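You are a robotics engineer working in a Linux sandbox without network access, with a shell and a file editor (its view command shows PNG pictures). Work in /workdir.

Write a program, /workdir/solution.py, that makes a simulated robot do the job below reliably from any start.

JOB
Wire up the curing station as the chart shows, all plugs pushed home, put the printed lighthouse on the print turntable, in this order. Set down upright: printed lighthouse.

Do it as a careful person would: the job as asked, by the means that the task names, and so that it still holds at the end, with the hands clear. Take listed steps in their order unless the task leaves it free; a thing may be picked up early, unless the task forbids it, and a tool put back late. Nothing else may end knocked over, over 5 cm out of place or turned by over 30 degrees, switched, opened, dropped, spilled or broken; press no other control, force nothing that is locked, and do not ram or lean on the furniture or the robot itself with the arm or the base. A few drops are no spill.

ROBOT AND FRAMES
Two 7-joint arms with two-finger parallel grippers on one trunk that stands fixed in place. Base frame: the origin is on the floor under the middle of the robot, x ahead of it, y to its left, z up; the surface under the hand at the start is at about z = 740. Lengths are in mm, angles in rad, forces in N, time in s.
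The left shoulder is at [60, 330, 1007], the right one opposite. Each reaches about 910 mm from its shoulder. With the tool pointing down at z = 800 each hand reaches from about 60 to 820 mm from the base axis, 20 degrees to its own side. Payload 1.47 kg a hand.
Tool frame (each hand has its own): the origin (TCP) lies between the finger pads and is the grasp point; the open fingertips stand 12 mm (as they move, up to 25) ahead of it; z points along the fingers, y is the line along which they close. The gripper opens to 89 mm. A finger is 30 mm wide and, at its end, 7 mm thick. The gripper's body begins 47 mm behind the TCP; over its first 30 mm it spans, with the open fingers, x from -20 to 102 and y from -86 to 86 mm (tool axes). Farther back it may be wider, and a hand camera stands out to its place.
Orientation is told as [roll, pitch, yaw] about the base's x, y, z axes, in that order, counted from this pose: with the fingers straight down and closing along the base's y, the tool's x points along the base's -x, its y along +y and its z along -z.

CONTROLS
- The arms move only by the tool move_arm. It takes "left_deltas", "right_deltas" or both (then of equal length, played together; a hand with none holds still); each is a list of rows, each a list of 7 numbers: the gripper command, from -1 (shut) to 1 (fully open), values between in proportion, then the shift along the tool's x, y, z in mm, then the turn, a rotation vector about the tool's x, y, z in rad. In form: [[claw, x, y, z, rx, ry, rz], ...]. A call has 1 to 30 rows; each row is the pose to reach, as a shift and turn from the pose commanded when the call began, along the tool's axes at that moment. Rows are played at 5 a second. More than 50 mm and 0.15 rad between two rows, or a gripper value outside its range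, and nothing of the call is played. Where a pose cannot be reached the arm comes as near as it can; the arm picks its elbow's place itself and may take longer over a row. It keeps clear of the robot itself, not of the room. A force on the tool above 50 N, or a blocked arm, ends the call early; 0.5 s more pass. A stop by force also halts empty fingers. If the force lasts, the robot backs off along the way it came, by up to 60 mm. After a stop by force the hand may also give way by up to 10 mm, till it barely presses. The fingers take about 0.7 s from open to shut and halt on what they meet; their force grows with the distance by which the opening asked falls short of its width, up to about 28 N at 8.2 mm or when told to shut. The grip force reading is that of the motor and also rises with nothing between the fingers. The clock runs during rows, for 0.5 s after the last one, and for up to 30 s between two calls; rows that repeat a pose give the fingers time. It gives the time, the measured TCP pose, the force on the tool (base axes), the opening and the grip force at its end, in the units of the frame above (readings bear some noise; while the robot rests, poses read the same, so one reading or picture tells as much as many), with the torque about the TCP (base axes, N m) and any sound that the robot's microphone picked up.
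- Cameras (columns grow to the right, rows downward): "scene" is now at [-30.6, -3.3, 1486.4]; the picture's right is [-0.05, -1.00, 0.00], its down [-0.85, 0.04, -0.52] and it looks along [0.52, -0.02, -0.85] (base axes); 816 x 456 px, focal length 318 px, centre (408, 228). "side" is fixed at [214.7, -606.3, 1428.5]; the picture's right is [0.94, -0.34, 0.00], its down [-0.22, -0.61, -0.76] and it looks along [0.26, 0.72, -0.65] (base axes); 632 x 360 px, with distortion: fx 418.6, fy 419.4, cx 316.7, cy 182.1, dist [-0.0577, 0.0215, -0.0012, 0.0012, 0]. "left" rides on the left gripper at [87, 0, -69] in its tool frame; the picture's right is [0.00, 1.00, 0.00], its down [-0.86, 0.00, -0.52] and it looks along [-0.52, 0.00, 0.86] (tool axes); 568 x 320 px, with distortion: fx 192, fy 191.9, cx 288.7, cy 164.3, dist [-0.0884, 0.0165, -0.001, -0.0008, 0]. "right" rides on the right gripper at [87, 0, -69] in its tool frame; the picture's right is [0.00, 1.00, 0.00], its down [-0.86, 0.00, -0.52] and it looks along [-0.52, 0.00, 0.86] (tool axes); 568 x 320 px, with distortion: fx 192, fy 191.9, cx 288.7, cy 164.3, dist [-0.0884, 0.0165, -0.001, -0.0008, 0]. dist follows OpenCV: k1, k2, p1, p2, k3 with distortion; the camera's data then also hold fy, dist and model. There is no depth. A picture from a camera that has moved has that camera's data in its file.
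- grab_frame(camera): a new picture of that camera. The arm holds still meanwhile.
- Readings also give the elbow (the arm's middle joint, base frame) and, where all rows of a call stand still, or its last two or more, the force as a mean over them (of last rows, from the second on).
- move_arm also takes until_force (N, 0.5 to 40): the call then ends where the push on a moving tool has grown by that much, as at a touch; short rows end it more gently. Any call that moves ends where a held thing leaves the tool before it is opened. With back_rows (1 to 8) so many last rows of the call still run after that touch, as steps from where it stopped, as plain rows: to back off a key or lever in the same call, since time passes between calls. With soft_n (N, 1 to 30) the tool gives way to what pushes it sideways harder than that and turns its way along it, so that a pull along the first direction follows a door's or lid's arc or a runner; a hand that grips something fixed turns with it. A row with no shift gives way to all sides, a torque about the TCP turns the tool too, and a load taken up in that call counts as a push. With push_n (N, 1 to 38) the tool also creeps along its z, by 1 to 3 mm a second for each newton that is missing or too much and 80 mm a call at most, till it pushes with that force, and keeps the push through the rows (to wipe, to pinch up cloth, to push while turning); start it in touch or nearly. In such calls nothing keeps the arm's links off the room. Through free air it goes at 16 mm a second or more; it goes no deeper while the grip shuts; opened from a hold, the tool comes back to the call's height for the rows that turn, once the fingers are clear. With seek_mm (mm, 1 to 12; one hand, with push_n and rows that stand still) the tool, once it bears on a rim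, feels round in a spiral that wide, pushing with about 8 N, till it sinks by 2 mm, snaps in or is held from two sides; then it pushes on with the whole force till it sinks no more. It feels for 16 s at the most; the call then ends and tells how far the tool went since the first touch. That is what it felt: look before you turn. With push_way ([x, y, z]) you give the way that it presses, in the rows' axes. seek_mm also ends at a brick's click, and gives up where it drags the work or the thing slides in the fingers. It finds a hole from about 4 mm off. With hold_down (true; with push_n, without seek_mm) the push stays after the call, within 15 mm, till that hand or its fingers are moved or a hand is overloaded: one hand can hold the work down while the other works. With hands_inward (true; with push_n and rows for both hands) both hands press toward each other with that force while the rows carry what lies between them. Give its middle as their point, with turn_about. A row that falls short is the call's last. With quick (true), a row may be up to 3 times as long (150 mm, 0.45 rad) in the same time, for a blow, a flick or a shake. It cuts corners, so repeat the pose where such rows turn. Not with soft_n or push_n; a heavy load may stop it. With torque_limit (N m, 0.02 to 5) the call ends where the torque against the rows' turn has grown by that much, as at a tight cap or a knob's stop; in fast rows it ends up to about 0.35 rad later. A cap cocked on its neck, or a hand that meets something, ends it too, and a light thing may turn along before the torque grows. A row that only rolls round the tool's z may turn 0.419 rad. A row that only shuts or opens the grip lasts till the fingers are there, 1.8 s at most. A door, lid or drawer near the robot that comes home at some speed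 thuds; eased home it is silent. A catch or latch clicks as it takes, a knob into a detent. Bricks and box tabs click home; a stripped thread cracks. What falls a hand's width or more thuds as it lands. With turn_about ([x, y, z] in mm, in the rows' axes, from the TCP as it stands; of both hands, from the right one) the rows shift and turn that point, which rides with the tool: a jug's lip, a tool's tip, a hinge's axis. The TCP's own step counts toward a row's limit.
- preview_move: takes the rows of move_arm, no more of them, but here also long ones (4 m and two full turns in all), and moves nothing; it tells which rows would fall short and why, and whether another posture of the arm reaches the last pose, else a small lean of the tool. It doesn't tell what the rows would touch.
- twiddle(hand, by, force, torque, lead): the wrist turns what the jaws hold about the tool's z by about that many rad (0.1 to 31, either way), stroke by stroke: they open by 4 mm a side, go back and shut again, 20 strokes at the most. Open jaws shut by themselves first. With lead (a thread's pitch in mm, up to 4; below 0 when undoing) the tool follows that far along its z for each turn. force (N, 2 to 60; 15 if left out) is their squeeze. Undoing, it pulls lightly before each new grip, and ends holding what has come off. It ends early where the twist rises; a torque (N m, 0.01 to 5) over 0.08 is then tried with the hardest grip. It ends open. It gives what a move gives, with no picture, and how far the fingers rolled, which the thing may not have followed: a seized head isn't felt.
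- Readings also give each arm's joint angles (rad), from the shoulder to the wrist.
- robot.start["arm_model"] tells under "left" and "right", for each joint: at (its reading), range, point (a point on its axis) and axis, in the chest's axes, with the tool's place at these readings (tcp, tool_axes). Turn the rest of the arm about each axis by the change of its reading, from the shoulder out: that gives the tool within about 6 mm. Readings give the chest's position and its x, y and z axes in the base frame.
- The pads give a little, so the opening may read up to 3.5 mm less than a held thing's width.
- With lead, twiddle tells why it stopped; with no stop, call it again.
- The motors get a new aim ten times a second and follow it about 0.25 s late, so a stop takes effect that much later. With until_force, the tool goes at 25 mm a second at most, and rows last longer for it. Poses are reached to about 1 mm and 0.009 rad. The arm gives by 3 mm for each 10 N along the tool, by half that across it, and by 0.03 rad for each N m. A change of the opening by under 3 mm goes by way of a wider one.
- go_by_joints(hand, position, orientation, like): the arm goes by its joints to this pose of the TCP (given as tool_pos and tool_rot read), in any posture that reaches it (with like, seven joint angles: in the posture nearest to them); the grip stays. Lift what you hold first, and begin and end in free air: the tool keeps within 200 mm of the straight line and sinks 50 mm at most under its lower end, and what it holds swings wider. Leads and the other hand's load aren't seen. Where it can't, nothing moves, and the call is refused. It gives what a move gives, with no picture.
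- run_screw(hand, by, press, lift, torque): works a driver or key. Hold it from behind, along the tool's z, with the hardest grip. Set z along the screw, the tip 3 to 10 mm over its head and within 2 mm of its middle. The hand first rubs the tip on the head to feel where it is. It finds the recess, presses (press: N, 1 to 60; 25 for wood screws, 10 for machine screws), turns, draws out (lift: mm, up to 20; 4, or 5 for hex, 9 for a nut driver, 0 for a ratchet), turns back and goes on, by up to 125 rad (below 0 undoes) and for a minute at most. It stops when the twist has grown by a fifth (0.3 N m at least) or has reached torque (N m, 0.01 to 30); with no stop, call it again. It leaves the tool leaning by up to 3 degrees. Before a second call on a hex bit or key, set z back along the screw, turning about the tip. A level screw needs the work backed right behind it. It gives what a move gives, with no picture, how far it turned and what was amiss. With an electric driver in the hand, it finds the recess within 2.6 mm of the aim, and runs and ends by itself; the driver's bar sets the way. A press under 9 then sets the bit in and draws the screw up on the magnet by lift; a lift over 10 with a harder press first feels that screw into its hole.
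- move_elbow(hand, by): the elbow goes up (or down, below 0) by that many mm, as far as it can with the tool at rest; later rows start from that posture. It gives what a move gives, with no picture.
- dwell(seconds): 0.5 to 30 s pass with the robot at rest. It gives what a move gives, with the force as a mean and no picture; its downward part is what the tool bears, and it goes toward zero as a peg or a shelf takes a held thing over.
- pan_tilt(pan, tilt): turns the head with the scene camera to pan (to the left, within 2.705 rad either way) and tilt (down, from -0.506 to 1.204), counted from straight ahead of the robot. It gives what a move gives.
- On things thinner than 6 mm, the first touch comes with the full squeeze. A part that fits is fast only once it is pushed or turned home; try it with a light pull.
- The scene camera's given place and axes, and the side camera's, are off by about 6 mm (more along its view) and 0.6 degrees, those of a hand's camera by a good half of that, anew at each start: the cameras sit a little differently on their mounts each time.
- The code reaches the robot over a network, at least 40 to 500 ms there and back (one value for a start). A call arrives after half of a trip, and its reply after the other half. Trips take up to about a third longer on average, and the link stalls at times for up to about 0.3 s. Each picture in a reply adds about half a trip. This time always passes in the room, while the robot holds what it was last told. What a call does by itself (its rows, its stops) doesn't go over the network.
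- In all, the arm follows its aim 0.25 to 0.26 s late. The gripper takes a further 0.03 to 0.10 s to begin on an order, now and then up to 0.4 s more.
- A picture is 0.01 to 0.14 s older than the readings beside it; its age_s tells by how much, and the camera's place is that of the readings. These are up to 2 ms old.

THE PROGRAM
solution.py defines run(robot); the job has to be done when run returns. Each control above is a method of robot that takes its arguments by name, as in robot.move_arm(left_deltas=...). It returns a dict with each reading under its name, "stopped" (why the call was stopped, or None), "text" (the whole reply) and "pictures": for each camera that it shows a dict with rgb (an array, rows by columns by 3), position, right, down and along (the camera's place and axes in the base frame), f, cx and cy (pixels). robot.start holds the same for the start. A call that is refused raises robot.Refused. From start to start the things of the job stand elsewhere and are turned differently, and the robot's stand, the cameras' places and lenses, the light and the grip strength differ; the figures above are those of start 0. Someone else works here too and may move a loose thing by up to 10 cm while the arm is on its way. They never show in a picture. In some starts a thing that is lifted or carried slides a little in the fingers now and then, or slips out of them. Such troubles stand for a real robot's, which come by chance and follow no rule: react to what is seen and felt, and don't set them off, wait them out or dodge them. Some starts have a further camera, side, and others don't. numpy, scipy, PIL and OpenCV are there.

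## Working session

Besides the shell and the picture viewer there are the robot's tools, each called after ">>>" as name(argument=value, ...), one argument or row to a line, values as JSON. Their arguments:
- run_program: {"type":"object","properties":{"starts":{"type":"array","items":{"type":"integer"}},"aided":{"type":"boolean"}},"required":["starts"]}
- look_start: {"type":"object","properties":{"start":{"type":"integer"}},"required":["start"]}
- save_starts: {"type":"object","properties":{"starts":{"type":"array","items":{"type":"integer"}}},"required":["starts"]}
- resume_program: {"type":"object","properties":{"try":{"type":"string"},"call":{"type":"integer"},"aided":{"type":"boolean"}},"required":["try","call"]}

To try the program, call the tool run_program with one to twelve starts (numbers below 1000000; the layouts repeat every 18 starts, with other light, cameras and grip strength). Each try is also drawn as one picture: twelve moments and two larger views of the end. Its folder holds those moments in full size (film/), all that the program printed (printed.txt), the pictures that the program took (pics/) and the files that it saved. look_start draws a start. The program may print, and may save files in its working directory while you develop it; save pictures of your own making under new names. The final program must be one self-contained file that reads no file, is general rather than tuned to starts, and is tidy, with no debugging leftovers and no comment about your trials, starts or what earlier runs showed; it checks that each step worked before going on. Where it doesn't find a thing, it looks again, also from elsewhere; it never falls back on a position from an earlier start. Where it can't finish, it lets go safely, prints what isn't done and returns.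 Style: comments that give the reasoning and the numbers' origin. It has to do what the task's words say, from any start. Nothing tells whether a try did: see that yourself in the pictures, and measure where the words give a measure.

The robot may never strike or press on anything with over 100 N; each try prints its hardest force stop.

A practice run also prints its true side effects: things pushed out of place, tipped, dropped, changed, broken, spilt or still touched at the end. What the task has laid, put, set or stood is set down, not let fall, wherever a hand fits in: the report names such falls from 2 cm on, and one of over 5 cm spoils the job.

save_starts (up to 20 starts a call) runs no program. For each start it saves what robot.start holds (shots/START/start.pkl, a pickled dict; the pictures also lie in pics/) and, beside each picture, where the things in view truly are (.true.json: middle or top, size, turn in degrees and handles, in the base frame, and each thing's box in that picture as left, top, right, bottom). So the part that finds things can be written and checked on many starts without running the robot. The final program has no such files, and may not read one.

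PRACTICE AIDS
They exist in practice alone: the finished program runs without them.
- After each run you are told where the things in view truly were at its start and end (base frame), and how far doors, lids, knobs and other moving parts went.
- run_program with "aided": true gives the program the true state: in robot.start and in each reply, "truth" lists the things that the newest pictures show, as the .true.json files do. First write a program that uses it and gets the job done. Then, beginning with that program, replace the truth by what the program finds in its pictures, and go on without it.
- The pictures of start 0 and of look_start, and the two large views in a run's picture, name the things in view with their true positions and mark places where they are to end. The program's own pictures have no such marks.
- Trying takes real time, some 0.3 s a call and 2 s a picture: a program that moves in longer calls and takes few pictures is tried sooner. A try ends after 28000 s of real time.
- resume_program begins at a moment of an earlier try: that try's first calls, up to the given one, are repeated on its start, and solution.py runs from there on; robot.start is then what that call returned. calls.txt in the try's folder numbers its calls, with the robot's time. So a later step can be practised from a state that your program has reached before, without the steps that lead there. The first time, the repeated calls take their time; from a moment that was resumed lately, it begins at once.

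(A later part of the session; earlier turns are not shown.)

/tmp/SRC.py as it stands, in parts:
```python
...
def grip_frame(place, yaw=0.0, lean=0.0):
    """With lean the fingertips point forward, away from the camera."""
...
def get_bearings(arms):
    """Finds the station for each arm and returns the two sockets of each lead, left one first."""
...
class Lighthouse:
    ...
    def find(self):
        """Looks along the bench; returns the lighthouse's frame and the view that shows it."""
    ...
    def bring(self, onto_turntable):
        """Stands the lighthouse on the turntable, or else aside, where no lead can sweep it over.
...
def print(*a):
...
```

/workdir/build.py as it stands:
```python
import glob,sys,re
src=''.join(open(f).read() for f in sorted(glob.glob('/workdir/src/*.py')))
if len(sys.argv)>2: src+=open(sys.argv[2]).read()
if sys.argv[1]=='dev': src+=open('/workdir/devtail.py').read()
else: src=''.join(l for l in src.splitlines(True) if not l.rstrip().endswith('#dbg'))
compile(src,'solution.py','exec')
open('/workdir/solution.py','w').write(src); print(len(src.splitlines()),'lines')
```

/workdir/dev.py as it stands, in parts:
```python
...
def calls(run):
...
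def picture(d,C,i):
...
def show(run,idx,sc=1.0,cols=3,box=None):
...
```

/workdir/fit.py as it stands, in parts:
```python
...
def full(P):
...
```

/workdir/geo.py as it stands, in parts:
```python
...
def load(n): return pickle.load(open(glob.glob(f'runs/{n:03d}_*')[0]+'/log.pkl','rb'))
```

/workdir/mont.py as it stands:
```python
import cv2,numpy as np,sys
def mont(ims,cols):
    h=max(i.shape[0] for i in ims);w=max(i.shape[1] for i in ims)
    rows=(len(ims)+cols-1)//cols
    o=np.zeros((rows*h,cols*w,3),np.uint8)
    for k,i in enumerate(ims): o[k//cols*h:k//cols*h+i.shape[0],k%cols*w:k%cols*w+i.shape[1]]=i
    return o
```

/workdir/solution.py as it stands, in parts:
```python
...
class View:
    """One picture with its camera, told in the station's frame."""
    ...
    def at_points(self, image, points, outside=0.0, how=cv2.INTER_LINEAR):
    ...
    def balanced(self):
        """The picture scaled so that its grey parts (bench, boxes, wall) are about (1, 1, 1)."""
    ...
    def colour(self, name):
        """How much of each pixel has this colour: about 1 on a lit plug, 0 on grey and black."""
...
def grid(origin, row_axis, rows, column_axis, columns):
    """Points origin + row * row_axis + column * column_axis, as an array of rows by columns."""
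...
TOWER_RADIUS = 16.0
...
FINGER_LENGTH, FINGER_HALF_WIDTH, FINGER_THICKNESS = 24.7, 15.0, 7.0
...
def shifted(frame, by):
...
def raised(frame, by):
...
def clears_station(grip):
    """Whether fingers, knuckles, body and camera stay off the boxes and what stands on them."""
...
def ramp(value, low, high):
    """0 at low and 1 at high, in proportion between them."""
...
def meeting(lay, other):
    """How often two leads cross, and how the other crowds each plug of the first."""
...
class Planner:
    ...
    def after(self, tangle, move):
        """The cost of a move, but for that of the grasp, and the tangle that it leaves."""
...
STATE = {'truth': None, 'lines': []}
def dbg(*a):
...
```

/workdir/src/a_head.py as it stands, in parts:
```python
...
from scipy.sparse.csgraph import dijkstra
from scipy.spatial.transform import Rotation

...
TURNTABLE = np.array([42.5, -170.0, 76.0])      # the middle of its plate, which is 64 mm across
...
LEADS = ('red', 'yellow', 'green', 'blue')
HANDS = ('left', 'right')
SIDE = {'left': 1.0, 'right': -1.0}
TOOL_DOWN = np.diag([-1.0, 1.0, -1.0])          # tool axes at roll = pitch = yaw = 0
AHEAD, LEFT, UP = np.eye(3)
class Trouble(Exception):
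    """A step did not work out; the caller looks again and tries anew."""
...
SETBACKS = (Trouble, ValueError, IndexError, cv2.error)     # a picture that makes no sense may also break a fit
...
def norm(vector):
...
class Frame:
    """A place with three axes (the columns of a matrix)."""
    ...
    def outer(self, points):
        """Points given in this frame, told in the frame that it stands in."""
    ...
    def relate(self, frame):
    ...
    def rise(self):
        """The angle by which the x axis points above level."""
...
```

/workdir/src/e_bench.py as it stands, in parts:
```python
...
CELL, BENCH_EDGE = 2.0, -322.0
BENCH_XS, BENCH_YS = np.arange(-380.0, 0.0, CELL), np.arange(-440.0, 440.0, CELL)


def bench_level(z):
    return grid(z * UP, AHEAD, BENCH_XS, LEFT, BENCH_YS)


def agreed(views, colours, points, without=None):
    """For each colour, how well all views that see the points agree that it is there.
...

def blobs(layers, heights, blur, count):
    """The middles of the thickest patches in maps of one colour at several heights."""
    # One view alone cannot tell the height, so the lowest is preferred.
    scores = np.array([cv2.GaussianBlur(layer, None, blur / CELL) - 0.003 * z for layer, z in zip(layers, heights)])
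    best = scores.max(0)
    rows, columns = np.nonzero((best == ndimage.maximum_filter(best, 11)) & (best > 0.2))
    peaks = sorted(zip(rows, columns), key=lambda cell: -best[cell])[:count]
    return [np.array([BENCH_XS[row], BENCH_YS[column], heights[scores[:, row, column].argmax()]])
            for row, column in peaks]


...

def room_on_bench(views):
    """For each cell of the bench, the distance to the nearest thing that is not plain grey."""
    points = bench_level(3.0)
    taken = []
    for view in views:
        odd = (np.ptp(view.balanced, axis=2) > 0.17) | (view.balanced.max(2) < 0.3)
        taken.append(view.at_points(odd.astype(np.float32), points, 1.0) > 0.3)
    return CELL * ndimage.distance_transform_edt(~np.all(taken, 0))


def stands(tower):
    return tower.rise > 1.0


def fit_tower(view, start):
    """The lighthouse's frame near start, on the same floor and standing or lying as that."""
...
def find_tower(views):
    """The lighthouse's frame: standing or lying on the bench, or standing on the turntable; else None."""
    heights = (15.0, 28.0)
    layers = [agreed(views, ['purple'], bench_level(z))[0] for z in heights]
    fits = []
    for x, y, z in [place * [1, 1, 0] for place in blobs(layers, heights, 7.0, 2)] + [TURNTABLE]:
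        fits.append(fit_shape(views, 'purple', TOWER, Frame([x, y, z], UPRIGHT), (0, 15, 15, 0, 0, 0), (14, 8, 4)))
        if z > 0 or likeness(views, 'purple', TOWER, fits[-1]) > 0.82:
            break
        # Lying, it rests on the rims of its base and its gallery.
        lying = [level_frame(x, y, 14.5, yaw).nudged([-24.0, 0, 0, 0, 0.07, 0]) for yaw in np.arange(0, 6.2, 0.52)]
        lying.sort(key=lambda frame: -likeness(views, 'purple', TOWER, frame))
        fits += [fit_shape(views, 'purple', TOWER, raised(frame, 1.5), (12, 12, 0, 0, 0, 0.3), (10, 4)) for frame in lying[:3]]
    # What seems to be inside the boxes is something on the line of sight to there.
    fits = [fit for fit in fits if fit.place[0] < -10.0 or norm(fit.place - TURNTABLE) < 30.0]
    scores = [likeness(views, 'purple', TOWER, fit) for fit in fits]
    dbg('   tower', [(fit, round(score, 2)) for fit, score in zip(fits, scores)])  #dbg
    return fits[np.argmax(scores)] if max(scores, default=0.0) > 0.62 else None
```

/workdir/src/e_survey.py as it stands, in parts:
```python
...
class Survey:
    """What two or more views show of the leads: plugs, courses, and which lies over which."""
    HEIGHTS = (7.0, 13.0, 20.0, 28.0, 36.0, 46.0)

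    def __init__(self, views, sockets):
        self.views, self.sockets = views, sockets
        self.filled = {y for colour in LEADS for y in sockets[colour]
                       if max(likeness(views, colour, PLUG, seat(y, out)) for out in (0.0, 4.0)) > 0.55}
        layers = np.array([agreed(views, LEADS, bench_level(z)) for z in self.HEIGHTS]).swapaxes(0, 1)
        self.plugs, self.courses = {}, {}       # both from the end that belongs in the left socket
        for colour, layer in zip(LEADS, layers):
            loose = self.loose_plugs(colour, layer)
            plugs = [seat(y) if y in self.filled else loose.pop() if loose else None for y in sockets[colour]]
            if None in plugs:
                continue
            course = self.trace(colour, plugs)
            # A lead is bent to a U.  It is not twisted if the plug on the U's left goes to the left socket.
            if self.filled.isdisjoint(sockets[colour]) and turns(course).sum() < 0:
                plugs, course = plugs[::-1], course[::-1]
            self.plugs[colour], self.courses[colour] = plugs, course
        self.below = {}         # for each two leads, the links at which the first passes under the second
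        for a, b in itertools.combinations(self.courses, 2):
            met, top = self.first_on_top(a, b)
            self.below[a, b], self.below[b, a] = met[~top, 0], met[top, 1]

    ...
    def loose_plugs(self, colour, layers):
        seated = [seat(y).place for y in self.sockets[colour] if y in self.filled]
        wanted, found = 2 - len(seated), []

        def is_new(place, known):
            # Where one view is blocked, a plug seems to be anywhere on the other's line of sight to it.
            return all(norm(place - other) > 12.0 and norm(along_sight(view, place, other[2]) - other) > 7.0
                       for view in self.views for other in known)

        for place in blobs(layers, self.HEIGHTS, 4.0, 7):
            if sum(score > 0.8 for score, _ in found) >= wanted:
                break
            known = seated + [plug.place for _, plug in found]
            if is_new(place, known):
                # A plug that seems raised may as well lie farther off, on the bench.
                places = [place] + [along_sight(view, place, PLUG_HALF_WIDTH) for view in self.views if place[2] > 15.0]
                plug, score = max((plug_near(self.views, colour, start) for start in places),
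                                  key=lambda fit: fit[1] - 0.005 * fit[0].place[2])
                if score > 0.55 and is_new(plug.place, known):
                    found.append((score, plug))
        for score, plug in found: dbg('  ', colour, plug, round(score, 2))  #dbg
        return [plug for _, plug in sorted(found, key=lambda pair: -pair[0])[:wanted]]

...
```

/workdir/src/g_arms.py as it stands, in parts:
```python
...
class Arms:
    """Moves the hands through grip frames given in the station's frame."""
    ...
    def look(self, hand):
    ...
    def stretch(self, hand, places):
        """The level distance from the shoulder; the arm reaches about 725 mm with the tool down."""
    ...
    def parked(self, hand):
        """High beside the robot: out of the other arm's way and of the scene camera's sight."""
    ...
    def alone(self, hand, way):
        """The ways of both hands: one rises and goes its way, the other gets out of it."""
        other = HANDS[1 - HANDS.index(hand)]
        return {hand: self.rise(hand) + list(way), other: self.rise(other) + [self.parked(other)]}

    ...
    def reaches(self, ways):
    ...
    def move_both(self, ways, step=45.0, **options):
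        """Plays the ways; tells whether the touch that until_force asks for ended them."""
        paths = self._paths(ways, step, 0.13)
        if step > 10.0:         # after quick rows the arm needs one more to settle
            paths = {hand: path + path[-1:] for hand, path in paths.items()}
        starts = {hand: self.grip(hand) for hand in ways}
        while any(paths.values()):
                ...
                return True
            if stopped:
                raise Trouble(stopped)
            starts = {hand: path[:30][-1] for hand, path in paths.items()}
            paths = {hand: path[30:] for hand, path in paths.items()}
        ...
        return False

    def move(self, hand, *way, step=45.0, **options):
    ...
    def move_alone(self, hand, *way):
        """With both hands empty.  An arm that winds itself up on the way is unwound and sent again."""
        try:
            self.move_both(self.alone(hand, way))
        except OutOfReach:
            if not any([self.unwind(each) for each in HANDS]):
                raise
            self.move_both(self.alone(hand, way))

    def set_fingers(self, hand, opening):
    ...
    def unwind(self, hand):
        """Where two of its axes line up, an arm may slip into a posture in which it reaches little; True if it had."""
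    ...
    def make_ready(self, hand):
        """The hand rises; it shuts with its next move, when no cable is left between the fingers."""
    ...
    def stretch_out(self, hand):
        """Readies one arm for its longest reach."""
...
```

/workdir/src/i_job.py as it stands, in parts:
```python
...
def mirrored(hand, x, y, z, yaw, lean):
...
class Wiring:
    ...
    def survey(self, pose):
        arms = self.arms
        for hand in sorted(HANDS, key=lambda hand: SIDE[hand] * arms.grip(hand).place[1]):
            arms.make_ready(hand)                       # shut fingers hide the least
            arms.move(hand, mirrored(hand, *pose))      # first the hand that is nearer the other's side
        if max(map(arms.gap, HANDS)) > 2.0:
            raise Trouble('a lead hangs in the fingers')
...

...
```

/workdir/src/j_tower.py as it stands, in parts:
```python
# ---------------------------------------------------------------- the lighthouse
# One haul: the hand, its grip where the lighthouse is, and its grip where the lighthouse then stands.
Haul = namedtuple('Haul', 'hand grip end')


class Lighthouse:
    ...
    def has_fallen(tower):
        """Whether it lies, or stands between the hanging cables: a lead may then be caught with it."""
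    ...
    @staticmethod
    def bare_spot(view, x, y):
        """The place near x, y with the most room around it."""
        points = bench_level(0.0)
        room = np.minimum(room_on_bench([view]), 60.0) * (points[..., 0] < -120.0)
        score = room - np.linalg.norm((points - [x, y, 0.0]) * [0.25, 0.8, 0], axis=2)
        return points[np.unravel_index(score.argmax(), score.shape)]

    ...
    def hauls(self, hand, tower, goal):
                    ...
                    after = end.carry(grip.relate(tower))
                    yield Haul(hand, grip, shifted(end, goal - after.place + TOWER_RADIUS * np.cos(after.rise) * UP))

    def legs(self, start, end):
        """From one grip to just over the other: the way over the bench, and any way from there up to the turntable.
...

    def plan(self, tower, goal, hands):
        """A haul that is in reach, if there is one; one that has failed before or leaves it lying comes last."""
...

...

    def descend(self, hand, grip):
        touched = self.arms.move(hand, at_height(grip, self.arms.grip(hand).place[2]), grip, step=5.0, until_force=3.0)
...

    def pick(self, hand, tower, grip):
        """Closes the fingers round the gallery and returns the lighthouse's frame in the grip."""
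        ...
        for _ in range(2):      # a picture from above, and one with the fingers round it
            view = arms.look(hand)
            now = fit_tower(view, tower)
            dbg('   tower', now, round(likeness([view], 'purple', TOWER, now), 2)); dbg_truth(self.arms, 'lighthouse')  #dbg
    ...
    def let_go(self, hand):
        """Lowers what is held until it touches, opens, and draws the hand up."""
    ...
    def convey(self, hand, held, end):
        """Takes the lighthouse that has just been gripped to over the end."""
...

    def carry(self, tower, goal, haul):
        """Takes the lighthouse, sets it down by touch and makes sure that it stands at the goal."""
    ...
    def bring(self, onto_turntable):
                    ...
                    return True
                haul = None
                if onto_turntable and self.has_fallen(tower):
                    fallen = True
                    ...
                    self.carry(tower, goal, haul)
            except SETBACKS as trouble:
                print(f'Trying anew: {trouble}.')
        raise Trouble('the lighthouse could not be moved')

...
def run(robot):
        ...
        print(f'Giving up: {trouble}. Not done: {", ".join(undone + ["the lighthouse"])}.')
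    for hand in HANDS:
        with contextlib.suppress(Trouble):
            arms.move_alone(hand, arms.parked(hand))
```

```bash
cd /workdir && cat > /tmp/a.py <<'E'
import sys; sys.path.insert(0,'/workdir')
from dev import *
show('023_start313',[415,423,427,435],1.3,2)
d,C=calls('023_start313')
for i in (436,439,440,442): print(i, C[i][2]['text'][:900],'\n')
E
python3 /tmp/a.py; ls runs/023_start313 runs/023_start313/film; ls shots | head -30
```

```text
436 clock: 875.0
left_tool_pos: [329.8, 401.4, 1049.8]
left_tool_rot: [0.0, -0.003, 0.002]
left_wrist_force: [0.0, -0.4, -0.9]
left_wrist_torque: [0.03, -0.01, 0.01]
left_finger_gap: 0.0
left_grip_force: 16.8
left_joint angles: [1.147, -1.229, -0.726, 2.323, -0.714, 1.859, -2.524]
left_elbow: [-15.2, 585.4, 1143.1]
right_tool_pos: [370.8, 367.0, 800.2]
right_tool_rot: [0.007, -0.497, 0.449]
right_wrist_force: [0.0, -0.5, 0.4]
right_wrist_torque: [-0.01, 0.0, 0.0]
right_finger_gap: 48.3
right_grip_force: 0.1
right_joint angles: [0.948, 1.082, 0.503, 1.077, -1.04, 0.878, -1.84]
right_elbow: [203.9, -88.3, 1101.3]
right joints allow a turn about the tool's z of: [5.585, -1.222]
chest position: [0.0, 0.1, 1007.1]
chest axes: [[1.0, 0.0, 0.0], [0.0, 1.0, 0.0], [0.0, 0.0, 1.0]]
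head pan, tilt: [-0.002, 0.951]
stopped in row 11 (right hand): the force on the tool changed by as much as was asked; th 

439 clock: 878.2
left_tool_pos: [330.7, 397.3, 1047.6]
left_tool_rot: [0.0, -0.003, 0.0]
left_wrist_force: [-0.1, -1.4, 1.1]
left_wrist_torque: [-0.02, -0.05, 0.01]
left_finger_gap: 0.0
left_grip_force: 16.5
left_joint angles: [1.147, -1.222, -0.728, 2.332, -0.71, 1.845, -2.52]
left_elbow: [-15.3, 582.9, 1144.6]
left hand out of reach, approached as far as the arm can: row 1 (row 1: the arm would meet the other arm; short by 11.0 mm and 0.0 rad)
right_tool_pos: [372.3, 367.9, 862.3]
right_tool_rot: [0.01, -0.503, 0.445]
right_wrist_force: [1.9, 0.4, 1.0]
right_wrist_torque: [-0.01, 0.14, 0.0]
right_finger_gap: 48.4
right_grip_force: 0.1
right_joint angles: [0.941, 0.997, 0.532, 1.065, -0.986, 0.958, -1.902]
right_elbow: [195.8, -97.8, 1127.9]
left joints allow a turn about the tool's z of: [1.222, -0.349]
right joints allow a turn about the tool's z of: [5.585, -1.222]
chest position: [-0.2, 

440 clock: 879.0
left_tool_pos: [330.7, 396.9, 1046.9]
left_tool_rot: [0.0, -0.003, 0.0]
left_wrist_force: [-0.2, 0.0, -0.8]
left_wrist_torque: [0.02, -0.07, 0.01]
left_finger_gap: 0.0
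left_grip_force: 15.9
left_joint angles: [1.145, -1.218, -0.728, 2.334, -0.709, 1.841, -2.522]
left_elbow: [-14.0, 582.3, 1144.6]
left hand out of reach, approached as far as the arm can: row 1 (row 1: the arm would meet the other arm; short by 11.0 mm and 0.0 rad)
right_tool_pos: [371.7, 367.0, 859.0]
right_tool_rot: [0.007, -0.499, 0.447]
right_wrist_force: [1.3, 0.6, 0.4]
right_wrist_torque: [-0.01, 0.08, -0.01]
right_finger_gap: 48.1
right_grip_force: 0.0
right_joint angles: [0.942, 0.998, 0.531, 1.066, -0.984, 0.956, -1.902]
right_elbow: [198.5, -94.6, 1126.9]
left joints allow a turn about the tool's z of: [1.222, -0.349]
right joints allow a turn about the tool's z of: [5.585, -1.222]
chest position: [- 

442 clock: 880.7
left_tool_pos: [333.9, 380.5, 1034.5]
left_tool_rot: [0.0, -0.002, 0.002]
left_wrist_force: [0.4, 0.2, 0.5]
left_wrist_torque: [0.0, 0.02, 0.0]
left_finger_gap: 0.0
left_grip_force: 16.4
left_joint angles: [1.154, -1.204, -0.742, 2.374, -0.705, 1.791, -2.487]
left_elbow: [-10.8, 584.6, 1147.8]
left hand out of reach, approached as far as the arm can: row 1 (row 1: the arm would meet the other arm; short by 20.0 mm and 0.0 rad)
right_tool_pos: [370.8, 366.9, 868.4]
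right_tool_rot: [0.007, -0.498, 0.449]
right_wrist_force: [0.2, -0.5, 0.2]
right_wrist_torque: [-0.02, -0.01, 0.02]
right_finger_gap: 48.0
right_grip_force: 0.1
right_joint angles: [0.942, 0.984, 0.536, 1.065, -0.972, 0.972, -1.913]
right_elbow: [197.3, -96.5, 1126.6]
right hand out of reach, approached as far as the arm can: row 1 (row 1: the arm would meet the other arm; short by 7.0 mm and 0.0 rad)
left joints a 

runs/023_start313:
calls.pkl
calls.txt
dbg.txt
film
film.png
pics
printed.txt
solution.py
surveys.pkl

runs/023_start313/film:
00_0s.png
01_18s.png
02_69s.png
03_112s.png
04_171s.png
05_246s.png
06_334s.png
07_432s.png
08_516s.png
09_608s.png
10_763s.png
11_889s.png
0
1
10
11
12
13
14
15
16
17
2
3
4
5
6
7
8
9
```

View /workdir/v/s.png

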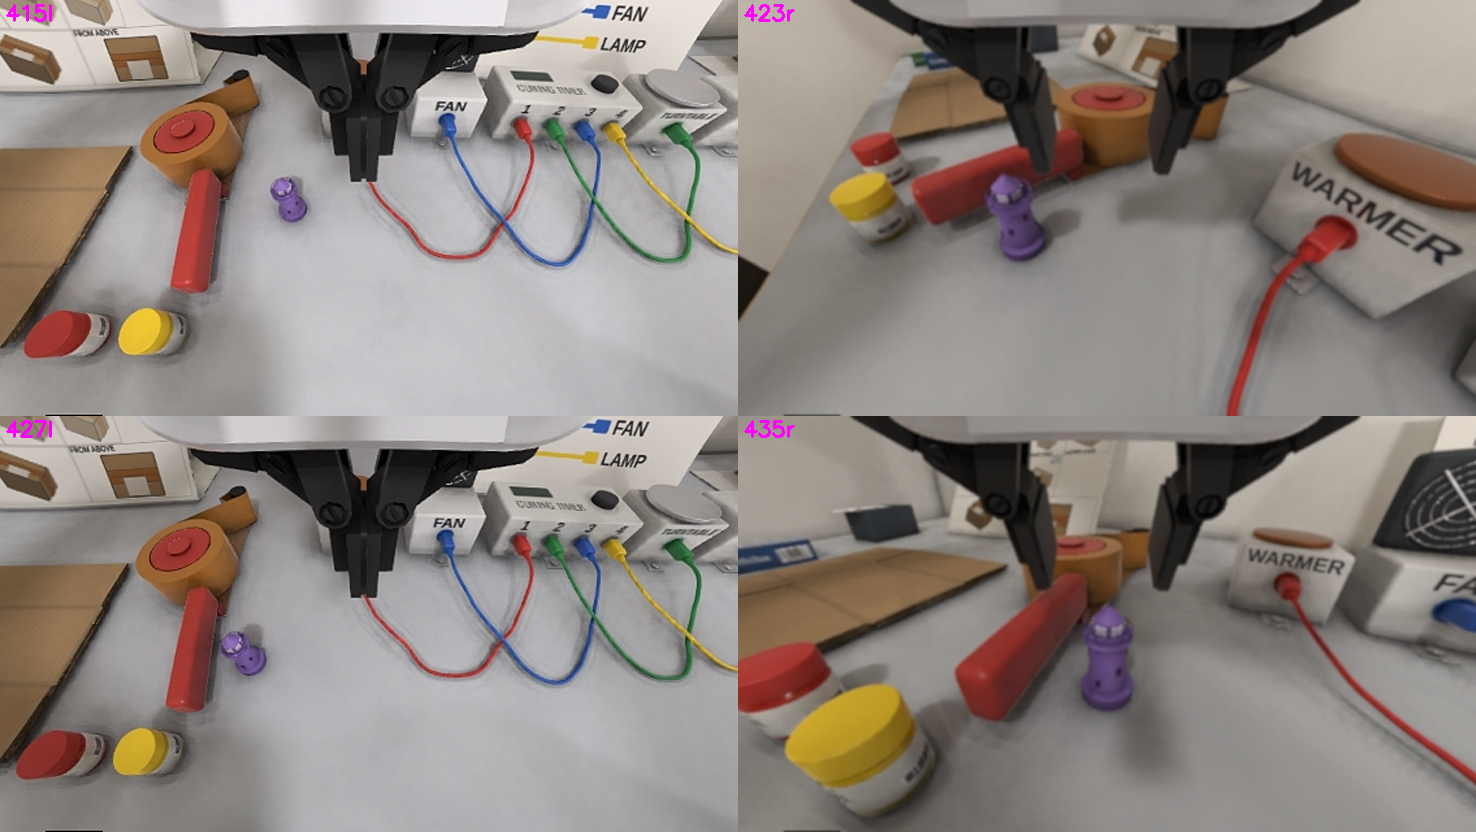

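```bash
cd /workdir && python3 - <<'E'
import re
def sub(f,a,b,n=1):
    s=open('src/'+f).read(); assert s.count(a)==n,(f,a,s.count(a)); open('src/'+f,'w').write(s.replace(a,b))
sub('a_head.py',"from scipy.spatial.transform import Rotation","from scipy.spatial import cKDTree\nfrom scipy.spatial.transform import Rotation")
sub('a_head.py',"SIDE = {'left': 1.0, 'right': -1.0}\n","SIDE, OTHER = {'left': 1.0, 'right': -1.0}, {'left': 'right', 'right': 'left'}\n")
# ---- arms
sub('g_arms.py',"""        other = HANDS[1 - HANDS.index(hand)]
""","""        other = OTHER[hand]
""")
sub('g_arms.py',"""            if stopped:
                raise Trouble(stopped)
""","""            if stopped:
                raise (OutOfReach if 'other arm' in stopped else Trouble)(stopped)
""")
sub('g_arms.py','''        """With both hands empty.  An arm that winds itself up on the way is unwound and sent again."""
        try:
            self.move_both(self.alone(hand, way))
        except OutOfReach:
            if not any([self.unwind(each) for each in HANDS]):
                raise
            self.move_both(self.alone(hand, way))
''','''        """With both hands empty.  Arms that are crossed, hinder each other or wind up are parked first."""
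        if SIDE[hand] * self.grip(OTHER[hand]).place[1] < 150.0:
            with contextlib.suppress(OutOfReach):
                self.move_both(self.alone(hand, way))
                return
        self.park()
        self.move_both(self.alone(hand, way))

    def innermost_first(self):
        """The order in which the hands can go outward without meeting."""
        return sorted(HANDS, key=lambda hand: SIDE[hand] * self.grip(hand).place[1])

    def park(self):
        """One hand after the other, and once more for one that the other has held up."""
        dbg('   PARK')  #dbg
        for hand in self.innermost_first() * 2:
            if not self.unwind(hand) and norm(self.grip(hand).place - self.parked(hand).place) > 12.0:
                with contextlib.suppress(OutOfReach):
                    self.move(hand, *self.rise(hand), self.parked(hand))
''')
sub('i_job.py',"""        for hand in sorted(HANDS, key=lambda hand: SIDE[hand] * arms.grip(hand).place[1]):
            arms.make_ready(hand)                       # shut fingers hide the least
            arms.move(hand, mirrored(hand, *pose))      # first the hand that is nearer the other's side
""","""        for hand in arms.innermost_first():
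            arms.make_ready(hand)       # shut fingers hide the least
            arms.move(hand, mirrored(hand, *pose))
""")
sub('j_tower.py',"""    for hand in HANDS:
        with contextlib.suppress(Trouble):
            arms.move_alone(hand, arms.parked(hand))""","""    with contextlib.suppress(Trouble):
        arms.park()
""")
# ---- bench
sub('e_bench.py',"""BENCH_XS, BENCH_YS = np.arange(-380.0, 0.0, CELL), np.arange(-440.0, 440.0, CELL)


def bench_level(z):
    return grid(z * UP, AHEAD, BENCH_XS, LEFT, BENCH_YS)
""","""LEADS_REACH, TOWER_REACH = 440.0, 540.0     # how far to either side these are looked for


def bench_level(z, reach=LEADS_REACH):
    return grid(z * UP, AHEAD, np.arange(-380.0, 0.0, CELL), LEFT, np.arange(-reach, reach, CELL))
""")
sub('e_bench.py','''def blobs(layers, heights, blur, count):
    """The middles of the thickest patches in maps of one colour at several heights."""
    # One view alone cannot tell the height, so the lowest is preferred.
    scores = np.array([cv2.GaussianBlur(layer, None, blur / CELL) - 0.003 * z for layer, z in zip(layers, heights)])
''','''def blobs(layers, levels, blur, count):
    """The middles of the thickest patches in maps of one colour at several levels."""
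    # One view alone cannot tell the height, so the lowest is preferred.
    scores = np.array([cv2.GaussianBlur(layer, None, blur / CELL) for layer in layers]) - 0.003 * levels[..., 2]
''')
sub('e_bench.py','''    return [np.array([BENCH_XS[row], BENCH_YS[column], heights[scores[:, row, column].argmax()]])
            for row, column in peaks]
''','''    return [levels[scores[:, row, column].argmax(), row, column] for row, column in peaks]
''')
s=open('src/e_bench.py').read()
a=s.index('def room_on_bench'); b=s.index('def stands(')
s=s[:a]+'''def room_in(view):
    """A function that tells how far places are from all that is neither plain grey nor the lighthouse."""
    odd = (np.ptp(view.balanced, axis=2) > 0.17) | (view.balanced.max(2) < 0.3)
    odd &= ~ndimage.binary_dilation(view.colour('purple') > 0.15, iterations=2)
    points = bench_level(3.0, TOWER_REACH)
    taken = cKDTree(points[view.at_points(odd.astype(np.float32), points, 1.0) > 0.3, :2])
    return lambda places: taken.query(places[..., :2])[0]


'''+s[b:]
open('src/e_bench.py','w').write(s)
sub('e_bench.py','''    heights = (15.0, 28.0)
    layers = [agreed(views, ['purple'], bench_level(z))[0] for z in heights]
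''','''    levels = np.array([bench_level(z, TOWER_REACH) for z in (15.0, 28.0)])
    layers = [agreed(views, ['purple'], level)[0] for level in levels]
''')
sub('e_bench.py',"blobs(layers, heights, 7.0, 2)","blobs(layers, levels, 7.0, 2)")
sub('e_survey.py',"    HEIGHTS = (7.0, 13.0, 20.0, 28.0, 36.0, 46.0)\n","    LEVELS = np.array([bench_level(z) for z in (7.0, 13.0, 20.0, 28.0, 36.0, 46.0)])\n")
sub('e_survey.py',"[agreed(views, LEADS, bench_level(z)) for z in self.HEIGHTS]","[agreed(views, LEADS, level) for level in self.LEVELS]")
sub('e_survey.py',"blobs(layers, self.HEIGHTS, 4.0, 7)","blobs(layers, self.LEVELS, 4.0, 7)")
# ---- lighthouse
sub('j_tower.py',"""# One haul: the hand, its grip where the lighthouse is, and its grip where the lighthouse then stands.
Haul = namedtuple('Haul', 'hand grip end')
""","""# One haul: the hand, its grip where the lighthouse is, and its grip with the lighthouse at the goal.
Haul = namedtuple('Haul', 'hand grip end goal')
""")
sub('j_tower.py','''    def bare_spot(view, x, y):
        """The place near x, y with the most room around it."""
        points = bench_level(0.0)
        room = np.minimum(room_on_bench([view]), 60.0) * (points[..., 0] < -120.0)
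        score = room - np.linalg.norm((points - [x, y, 0.0]) * [0.25, 0.8, 0], axis=2)
''','''    def bare_spot(room, x, y):
        """The place near x, y with the most room around it."""
        points = grid(np.zeros(3), AHEAD, np.arange(-290.0, -120.0, 4.0), LEFT, y + np.arange(-100.0, 100.0, 4.0))
        score = np.minimum(room(points), 60.0) - np.linalg.norm((points - [x, y, 0.0]) * [0.25, 0.8, 0], axis=2)
''')
sub('j_tower.py',"shifted(end, goal - after.place + TOWER_RADIUS * np.cos(after.rise) * UP))","shifted(end, goal - after.place + TOWER_RADIUS * np.cos(after.rise) * UP), goal)")
s=open('src/j_tower.py').read()
a=s.index('    def plan(self'); b=s.index('    def descend(')
s=s[:a]+'''    def plan(self, tower, room, goal, hands):
        """The best haul that is in reach: to the goal with one of these hands, or else to the middle of the bench.

        There it can be stood up, change hands, or be taken anew with more room around it.
        """
        tips = [[x, side * (self.OPENING + FINGER_THICKNESS) / 2, -FINGER_LENGTH]
                for x in np.linspace(-FINGER_HALF_WIDTH, FINGER_HALF_WIDTH, 3) for side in (-1, 1)]

        def drawbacks(haul):
            failures = sum(old.hand == haul.hand and norm(old.grip.axes - haul.grip.axes) < 0.5
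                           and norm(old.grip.place - haul.grip.place) < 30.0 for old in self.failed)
            return (failures + 2.0 * ramp(room(haul.grip.outer(tips)).min(), 12.0, 0.0) + 0.9 * (haul.goal is not goal)
                    + 2.5 * (not stands(haul.end.carry(haul.grip.relate(tower)))))

        middle = self.bare_spot(room, *self.MIDDLE)
        hauls = [haul for hand in sorted(HANDS, key=lambda hand: self.arms.stretch(hand, tower.place))
                 for place in [goal] * (hand in hands) + [middle] for haul in self.hauls(hand, tower, place)]
        for haul in sorted(hauls, key=drawbacks):
            hand, grip, end, _ = haul
            way = [raised(grip, 90.0), grip, *itertools.chain(*self.legs(grip, end)), raised(end, -10.0)]
            dbg('   haul?', hand, grip, end, round(drawbacks(haul), 2))  #dbg
            if clears_station(grip) and clears_station(end) and self.arms.reaches(self.arms.alone(hand, way)):
                return haul
        raise Trouble('no arm can take the lighthouse where it is')

'''+s[b:]
a=s.index('    def carry(self'); b=s.index('        view = arms.look(hand)\n        now = fit_tower(view, Frame(goal')
s=s[:a]+'''    def carry(self, tower, haul):
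        """Takes the lighthouse, sets it down by touch and makes sure that it stands at the goal."""
        arms, (hand, grip, end, goal) = self.arms, haul
        dbg('HAUL', hand, grip, end)  #dbg
        self.failed.append(haul)
        try:
            self.convey(hand, self.pick(hand, tower, grip), end)
        finally:
            self.let_go(hand)
            self.vantages.sort(key=lambda place: norm(arms.grip(hand).place[:2] + [40.0, 0.0] - place))
'''+s[b:]
a=s.index("                haul = None\n"); b=s.index("            except SETBACKS as trouble:\n                print(f'Trying anew: {trouble}.')\n        raise Trouble('the lighthouse could")
s=s[:a]+'''                room, goal, hands = room_in(view), None, ()
                if onto_turntable and self.has_fallen(tower):
                    fallen = True
                elif fallen:
                    return False
                elif onto_turntable:        # the turntable is on the right arm's side
                    self.arms.stretch_out('right')
                    goal, hands = TURNTABLE, ['right']
                elif stands(tower):
                    goal, hands = self.bare_spot(room, -200.0, self.ASIDE + 28.0), HANDS
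                haul = self.plan(tower, room, goal, hands)
                self.carry(tower, haul)
                if haul.goal is goal:
                    return True
'''+s[b:]
open('src/j_tower.py','w').write(s)
E
grep -n "BENCH_XS\|BENCH_YS\|HEIGHTS\|room_on_bench" src/*.py *.py | grep -v solution.py; python3 build.py dev
cat > /tmp/a.py <<'E'
import sys; sys.path.insert(0,'/workdir')
from dev import *
import time
run_='023_start313'
d,C=calls(run_); S=pickle.load(open(d+'/surveys.pkl','rb'))[-1]
class R: start=C[0][2]
for i in (415,427):
    h,p=picture(d,C,i); v=View(p,Frame(*S['station'][h]),S['mount'][h])
    t0=time.time(); tw=find_tower([v]); room=room_in(v); print(tw,time.time()-t0)
    A=Arms(R); A.station={h:Frame(*S['station'][h]) for h in HANDS}
    L=Lighthouse(A); A.reaches=lambda w:False
    STATE['lines']=[]
    print(L.bare_spot(room,*L.MIDDLE),L.bare_spot(room,-200,388),time.time()-t0)
    try: L.plan(tw,room,TURNTABLE,['right'])
    except Trouble: pass
    print('\n'.join(STATE['lines'][::2][:16]),time.time()-t0)
E
python3 /tmp/a.py
```

```text
2010 lines
(-117.6 363.1 -0.0 y0 r90) 0.2145378589630127
[-246.   30.    0.] [-190.  380.    0.] 0.22215962409973145
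   haul? right (-117.6 363.1 39.3 y0 r7) (42.5 -170.0 115.3 y0 r7) 0.0
   haul? right (-117.6 363.1 41.0 y62 r17) (42.5 -170.0 117.0 y14 r17) 0.0
   haul? right (-117.6 363.1 41.9 y62 r29) (42.5 -170.0 117.9 y14 r29) 0.0
   haul? right (-117.6 363.1 39.3 y-40 r7) (42.5 -170.0 115.3 y0 r7) 0.0
   haul? right (-117.6 363.1 41.0 y22 r17) (42.5 -170.0 117.0 y14 r17) 0.0
   haul? right (-117.6 363.1 41.9 y22 r29) (42.5 -170.0 117.9 y14 r29) 0.0
   haul? right (-117.6 363.1 39.3 y29 r7) (42.5 -170.0 115.3 y0 r7) 0.0
   haul? right (-117.6 363.1 41.0 y90 r17) (42.5 -170.0 117.0 y14 r17) 0.0
   haul? right (-117.6 363.1 41.9 y90 r29) (42.5 -170.0 117.9 y14 r29) 0.0
   haul? right (-117.6 363.1 39.3 y-80 r7) (42.5 -170.0 115.3 y0 r7) 0.0
   haul? right (-117.6 363.1 41.0 y-19 r17) (42.5 -170.0 117.0 y14 r17) 0.0
   haul? right (-117.6 363.1 41.9 y-19 r29) (42.5 -170.0 117.9 y14 r29) 0.0
   haul? left (-117.6 363.1 39.3 y0 r7) (-246.0 30.0 39.3 y0 r7) 0.9
   haul? left (-117.6 363.1 41.0 y-0 r17) (-246.0 30.0 41.0 y-56 r17) 0.9
   haul? left (-117.6 363.1 41.9 y-0 r29) (-246.0 30.0 41.9 y-56 r29) 0.9
   haul? left (-117.6 363.1 39.3 y40 r7) (-246.0 30.0 39.3 y0 r7) 0.9 0.26219916343688965
(-160.4 400.3 -0.0 y0 r90) 0.1875300407409668
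[-246.   30.    0.] [-202.  380.    0.] 0.1966254711151123
   haul? right (-160.4 400.3 41.0 y66 r17) (42.5 -170.0 117.0 y14 r17) 0.0
   haul? right (-160.4 400.3 41.0 y94 r17) (42.5 -170.0 117.0 y14 r17) 0.0
   haul? right (-160.4 400.3 41.9 y94 r29) (42.5 -170.0 117.9 y14 r29) 0.0
   haul? right (-160.4 400.3 41.0 y-14 r17) (42.5 -170.0 117.0 y14 r17) 0.0
   haul? right (-160.4 400.3 41.9 y-14 r29) (42.5 -170.0 117.9 y14 r29) 0.0
   haul? right (-160.4 400.3 41.0 y26 r17) (42.5 -170.0 117.0 y14 r17) 0.07
   haul? right (-160.4 400.3 41.9 y26 r29) (42.5 -170.0 117.9 y14 r29) 0.32
   haul? right (-160.4 400.3 41.9 y66 r29) (42.5 -170.0 117.9 y14 r29) 0.33
   haul? left (-160.4 400.3 39.3 y0 r7) (-246.0 30.0 39.3 y0 r7) 0.9
   haul? left (-160.4 400.3 41.0 y7 r17) (-246.0 30.0 41.0 y-56 r17) 0.9
   haul? left (-160.4 400.3 41.9 y7 r29) (-246.0 30.0 41.9 y-56 r29) 0.9
   haul? left (-160.4 400.3 39.3 y40 r7) (-246.0 30.0 39.3 y0 r7) 0.9
   haul? left (-160.4 400.3 39.3 y-29 r7) (-246.0 30.0 39.3 y0 r7) 0.9
   haul? left (-160.4 400.3 41.0 y-22 r17) (-246.0 30.0 41.0 y-56 r17) 0.9
   haul? left (-160.4 400.3 41.9 y-22 r29) (-246.0 30.0 41.9 y-56 r29) 0.9
   haul? left (-160.4 400.3 39.3 y80 r7) (-246.0 30.0 39.3 y0 r7) 0.9 0.22860264778137207
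```

```bash
cd /workdir && ls shots/7/pics; python3 - <<'E'
import json,glob
for n in range(18):
    f=glob.glob(f'/workdir/shots/{n}/pics/*scene.true.json')[0]
    T=json.load(open(f)); T=T if isinstance(T,list) else T.get('things',T)
    if n==7:
        for t in T:
            if 'plug' not in t['name'] and 'lead' not in t['name']: print({k:v for k,v in t.items() if k!='box'})
    tt=[t for t in T if 'turntable' in t['name']][0]; c=tt.get('centre') or tt.get('top')
    print(n,[(t['name'][:12],round((t.get('centre') or t.get('top'))[0]-c[0]+42.5),round((t.get('centre') or t.get('top'))[1]-c[1]-170)) for t in T if any(k in t['name'] for k in ('lighthouse','tape','pot'))])
E
```

```text
000_left.json
000_left.png
000_left.true.json
000_right.json
000_right.png
000_right.true.json
000_scene.json
000_scene.png
000_scene.true.json
000_side.json
000_side.png
000_side.true.json
0 [('printed ligh', -256, 297), ('enamel pot', -254, 465)]
1 [('printed ligh', -82, 307)]
2 [('printed ligh', -112, 357)]
3 [('printed ligh', -166, 292)]
4 [('printed ligh', -154, 154)]
5 [('printed ligh', -62, 309), ('enamel pot', -256, 465), ('red tape gun', -72, 484)]
6 [('printed ligh', -172, 329)]
{'name': 'printed lighthouse', 'centre': [415.0, 328.0, 770.0], 'size': [32.0, 32.0, 60.0], 'yaw': 93.0, 'tilt': 0, 'foot_top_z': [740.0, 800.0]}
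{'name': 'print turntable', 'top': [576.0, -205.0, 816.0], 'size': [64.0, 64.0], 'yaw': -90.0}
{'name': 'red tape gun', 'centre': [462.0, 449.0, 769.0], 'size': [307.0, 125.0, 58.0], 'yaw': 10.0, 'tilt': 0, 'foot_top_z': [740.0, 798.0], 'handles': [[373.0, 416.0, 769.0]]}
{'name': 'enamel pot', 'centre': [278.0, 430.0, 761.0], 'size': [36.0, 36.0, 42.0], 'yaw': -90.0, 'tilt': 0, 'foot_top_z': [740.0, 782.0]}
7 [('printed ligh', -118, 363), ('red tape gun', -72, 484), ('enamel pot', -256, 465)]
8 [('printed ligh', -236, 338)]
9 [('printed ligh', -164, 319), ('red tape gun', -72, 484), ('enamel pot', -256, 465)]
10 [('printed ligh', -134, 322)]
11 [('printed ligh', -144, 325)]
12 [('printed ligh', -152, 308), ('enamel pot', -254, 465), ('red tape gun', -70, 484)]
13 [('printed ligh', -184, 154), ('red tape gun', -72, 484)]
14 [('printed ligh', -104, 321)]
15 [('printed ligh', -190, 350), ('enamel pot', -256, 465), ('red tape gun', -72, 484)]
16 [('printed ligh', -74, 344), ('enamel pot', -256, 465), ('red tape gun', -72, 484)]
17 [('printed ligh', -258, 288)]
```

```bash
cd /workdir && python3 - <<'E'
def sub(f,a,b,n=1):
    s=open('src/'+f).read(); assert s.count(a)==n,(f,a,s.count(a)); open('src/'+f,'w').write(s.replace(a,b))
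sub('e_bench.py',"""    points = bench_level(3.0, TOWER_REACH)
    taken""","""    # One view does not tell whether a thing lies flat or is raised, as a tool's handle is.
    points = np.concatenate([bench_level(z, TOWER_REACH) for z in (3.0, 30.0)])
    taken""")
E
python3 build.py dev; python3 /tmp/a.py | cut -c1-110
cat > e3.py <<'E'

# experiment: put the lighthouse beside the tape gun, cross the arms, then bring it to the turntable
def run(robot):
    arms = Arms(robot)
    get_bearings(arms)
    L = Lighthouse(arms)
    tower, view = L.find()
    k = int(abs(robot.start['left_tool_pos'][0]) * 10) % 3
    goal = np.array([(-160.0, 398.0, 0.0), (-255.0, 415.0, 0.0), (-70.0, 375.0, 0.0)][k])
    try:
        L.carry(tower, L.plan(tower, lambda p: np.full(p.shape[:-1], 99.0), goal, ['left']))
    except Trouble as t:
        print('setup', t)
    arms.stretch_out('right')
    try:
        arms.move_alone('right', grip_frame([-160, 400, 140], 0.45, 0.5))
    except Trouble as t:
        print('setup', t)
    print(k, L.bring(True))
    arms.park()
E
python3 build.py dev e3.py
python3 - <<'E'
import pickle
for n in range(18):
    s=pickle.load(open(f'/workdir/shots/{n}/start.pkl','rb')); print(n,int(abs(s['left_tool_pos'][0])*10)%3,end='; ')
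E
```

```text
2011 lines
(-117.6 363.1 -0.0 y0 r90) 0.2851109504699707
[-246.   30.    0.] [-162.  372.    0.] 0.29323267936706543
   haul? right (-117.6 363.1 39.3 y0 r7) (42.5 -170.0 115.3 y0 r7) 0.0
   haul? right (-117.6 363.1 41.0 y62 r17) (42.5 -170.0 117.0 y14 r17) 0.0
   haul? right (-117.6 363.1 41.9 y62 r29) (42.5 -170.0 117.9 y14 r29) 0.0
   haul? right (-117.6 363.1 39.3 y-40 r7) (42.5 -170.0 115.3 y0 r7) 0.0
   haul? right (-117.6 363.1 41.0 y22 r17) (42.5 -170.0 117.0 y14 r17) 0.0
   haul? right (-117.6 363.1 41.9 y22 r29) (42.5 -170.0 117.9 y14 r29) 0.0
   haul? right (-117.6 363.1 39.3 y29 r7) (42.5 -170.0 115.3 y0 r7) 0.0
   haul? right (-117.6 363.1 41.0 y90 r17) (42.5 -170.0 117.0 y14 r17) 0.0
   haul? right (-117.6 363.1 41.9 y90 r29) (42.5 -170.0 117.9 y14 r29) 0.0
   haul? right (-117.6 363.1 39.3 y-80 r7) (42.5 -170.0 115.3 y0 r7) 0.0
   haul? right (-117.6 363.1 41.0 y-19 r17) (42.5 -170.0 117.0 y14 r17) 0.0
   haul? right (-117.6 363.1 41.9 y-19 r29) (42.5 -170.0 117.9 y14 r29) 0.0
   haul? left (-117.6 363.1 39.3 y0 r7) (-246.0 30.0 39.3 y0 r7) 0.9
   haul? left (-117.6 363.1 41.0 y-0 r17) (-246.0 30.0 41.0 y-56 r17) 0.9
   haul? left (-117.6 363.1 41.9 y-0 r29) (-246.0 30.0 41.9 y-56 r29) 0.9
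   haul? left (-117.6 363.1 39.3 y40 r7) (-246.0 30.0 39.3 y0 r7) 0.9 0.33527231216430664
(-160.4 400.3 -0.0 y0 r90) 0.23081207275390625
[-246.   30.    0.] [-174.  368.    0.] 0.24096345901489258
   haul? right (-160.4 400.3 41.0 y94 r17) (42.5 -170.0 117.0 y14 r17) 0.93
   haul? right (-160.4 400.3 41.9 y94 r29) (42.5 -170.0 117.9 y14 r29) 1.44
   haul? right (-160.4 400.3 41.9 y-14 r29) (42.5 -170.0 117.9 y14 r29) 1.82
   haul? right (-160.4 400.3 41.0 y94 r17) (-246.0 30.0 41.0 y55 r17) 1.83
   haul? right (-160.4 400.3 41.0 y66 r17) (42.5 -170.0 117.0 y14 r17) 1.85
   haul? right (-160.4 400.3 41.9 y66 r29) (42.5 -170.0 117.9 y14 r29) 1.85
   haul? right (-160.4 400.3 41.0 y-14 r17) (42.5 -170.0 117.0 y14 r17) 1.87
   haul? right (-160.4 400.3 41.0 y26 r17) (42.5 -170.0 117.0 y14 r17) 1.94
   haul? right (-160.4 400.3 41.9 y26 r29) (42.5 -170.0 117.9 y14 r29) 1.96
   haul? left (-160.4 400.3 39.3 y80 r7) (-246.0 30.0 39.3 y0 r7) 2.08
   haul? right (-160.4 400.3 41.9 y94 r29) (-246.0 30.0 41.9 y55 r29) 2.34
   haul? left (-160.4 400.3 41.9 y-22 r29) (-246.0 30.0 41.9 y-56 r29) 2.36
   haul? left (-160.4 400.3 41.0 y87 r17) (-246.0 30.0 41.0 y-56 r17) 2.42
   haul? left (-160.4 400.3 39.3 y0 r7) (-246.0 30.0 39.3 y0 r7) 2.66
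   haul? left (-160.4 400.3 41.9 y87 r29) (-246.0 30.0 41.9 y-56 r29) 2.69
   haul? right (-160.4 400.3 41.9 y-14 r29) (-246.0 30.0 41.9 y55 r29) 2.72 0.29059910774230957
2031 lines
0 2; 1 1; 2 0; 3 0; 4 0; 5 2; 6 2; 7 1; 8 2; 9 0; 10 0; 11 1; 12 2; 13 0; 14 0; 15 2; 16 2; 17 2; 
```

```bash
cd /workdir && python3 - <<'E'
def sub(f,a,b,n=1):
    s=open('src/'+f).read(); assert s.count(a)==n,(f,a,s.count(a)); open('src/'+f,'w').write(s.replace(a,b))
sub('j_tower.py',"""        score = np.minimum(room(points), 60.0) - np.linalg.norm((points - [x, y, 0.0]) * [0.25, 0.8, 0], axis=2)
""","""        worth = np.interp(room(points), [0.0, 38.0, 60.0], [0.0, 57.0, 68.0])      # the open fingers need 38 mm
        score = worth - np.linalg.norm((points - [x, y, 0.0]) * [0.25, 0.8, 0], axis=2)
""")
E
python3 /tmp/a.py | grep '^\['; python3 build.py dev e3.py
```

```text
[-246.   30.    0.] [-198.  384.    0.] 0.38027238845825195
[-246.   30.    0.] [-194.  384.    0.] 0.2595846652984619
2032 lines
```

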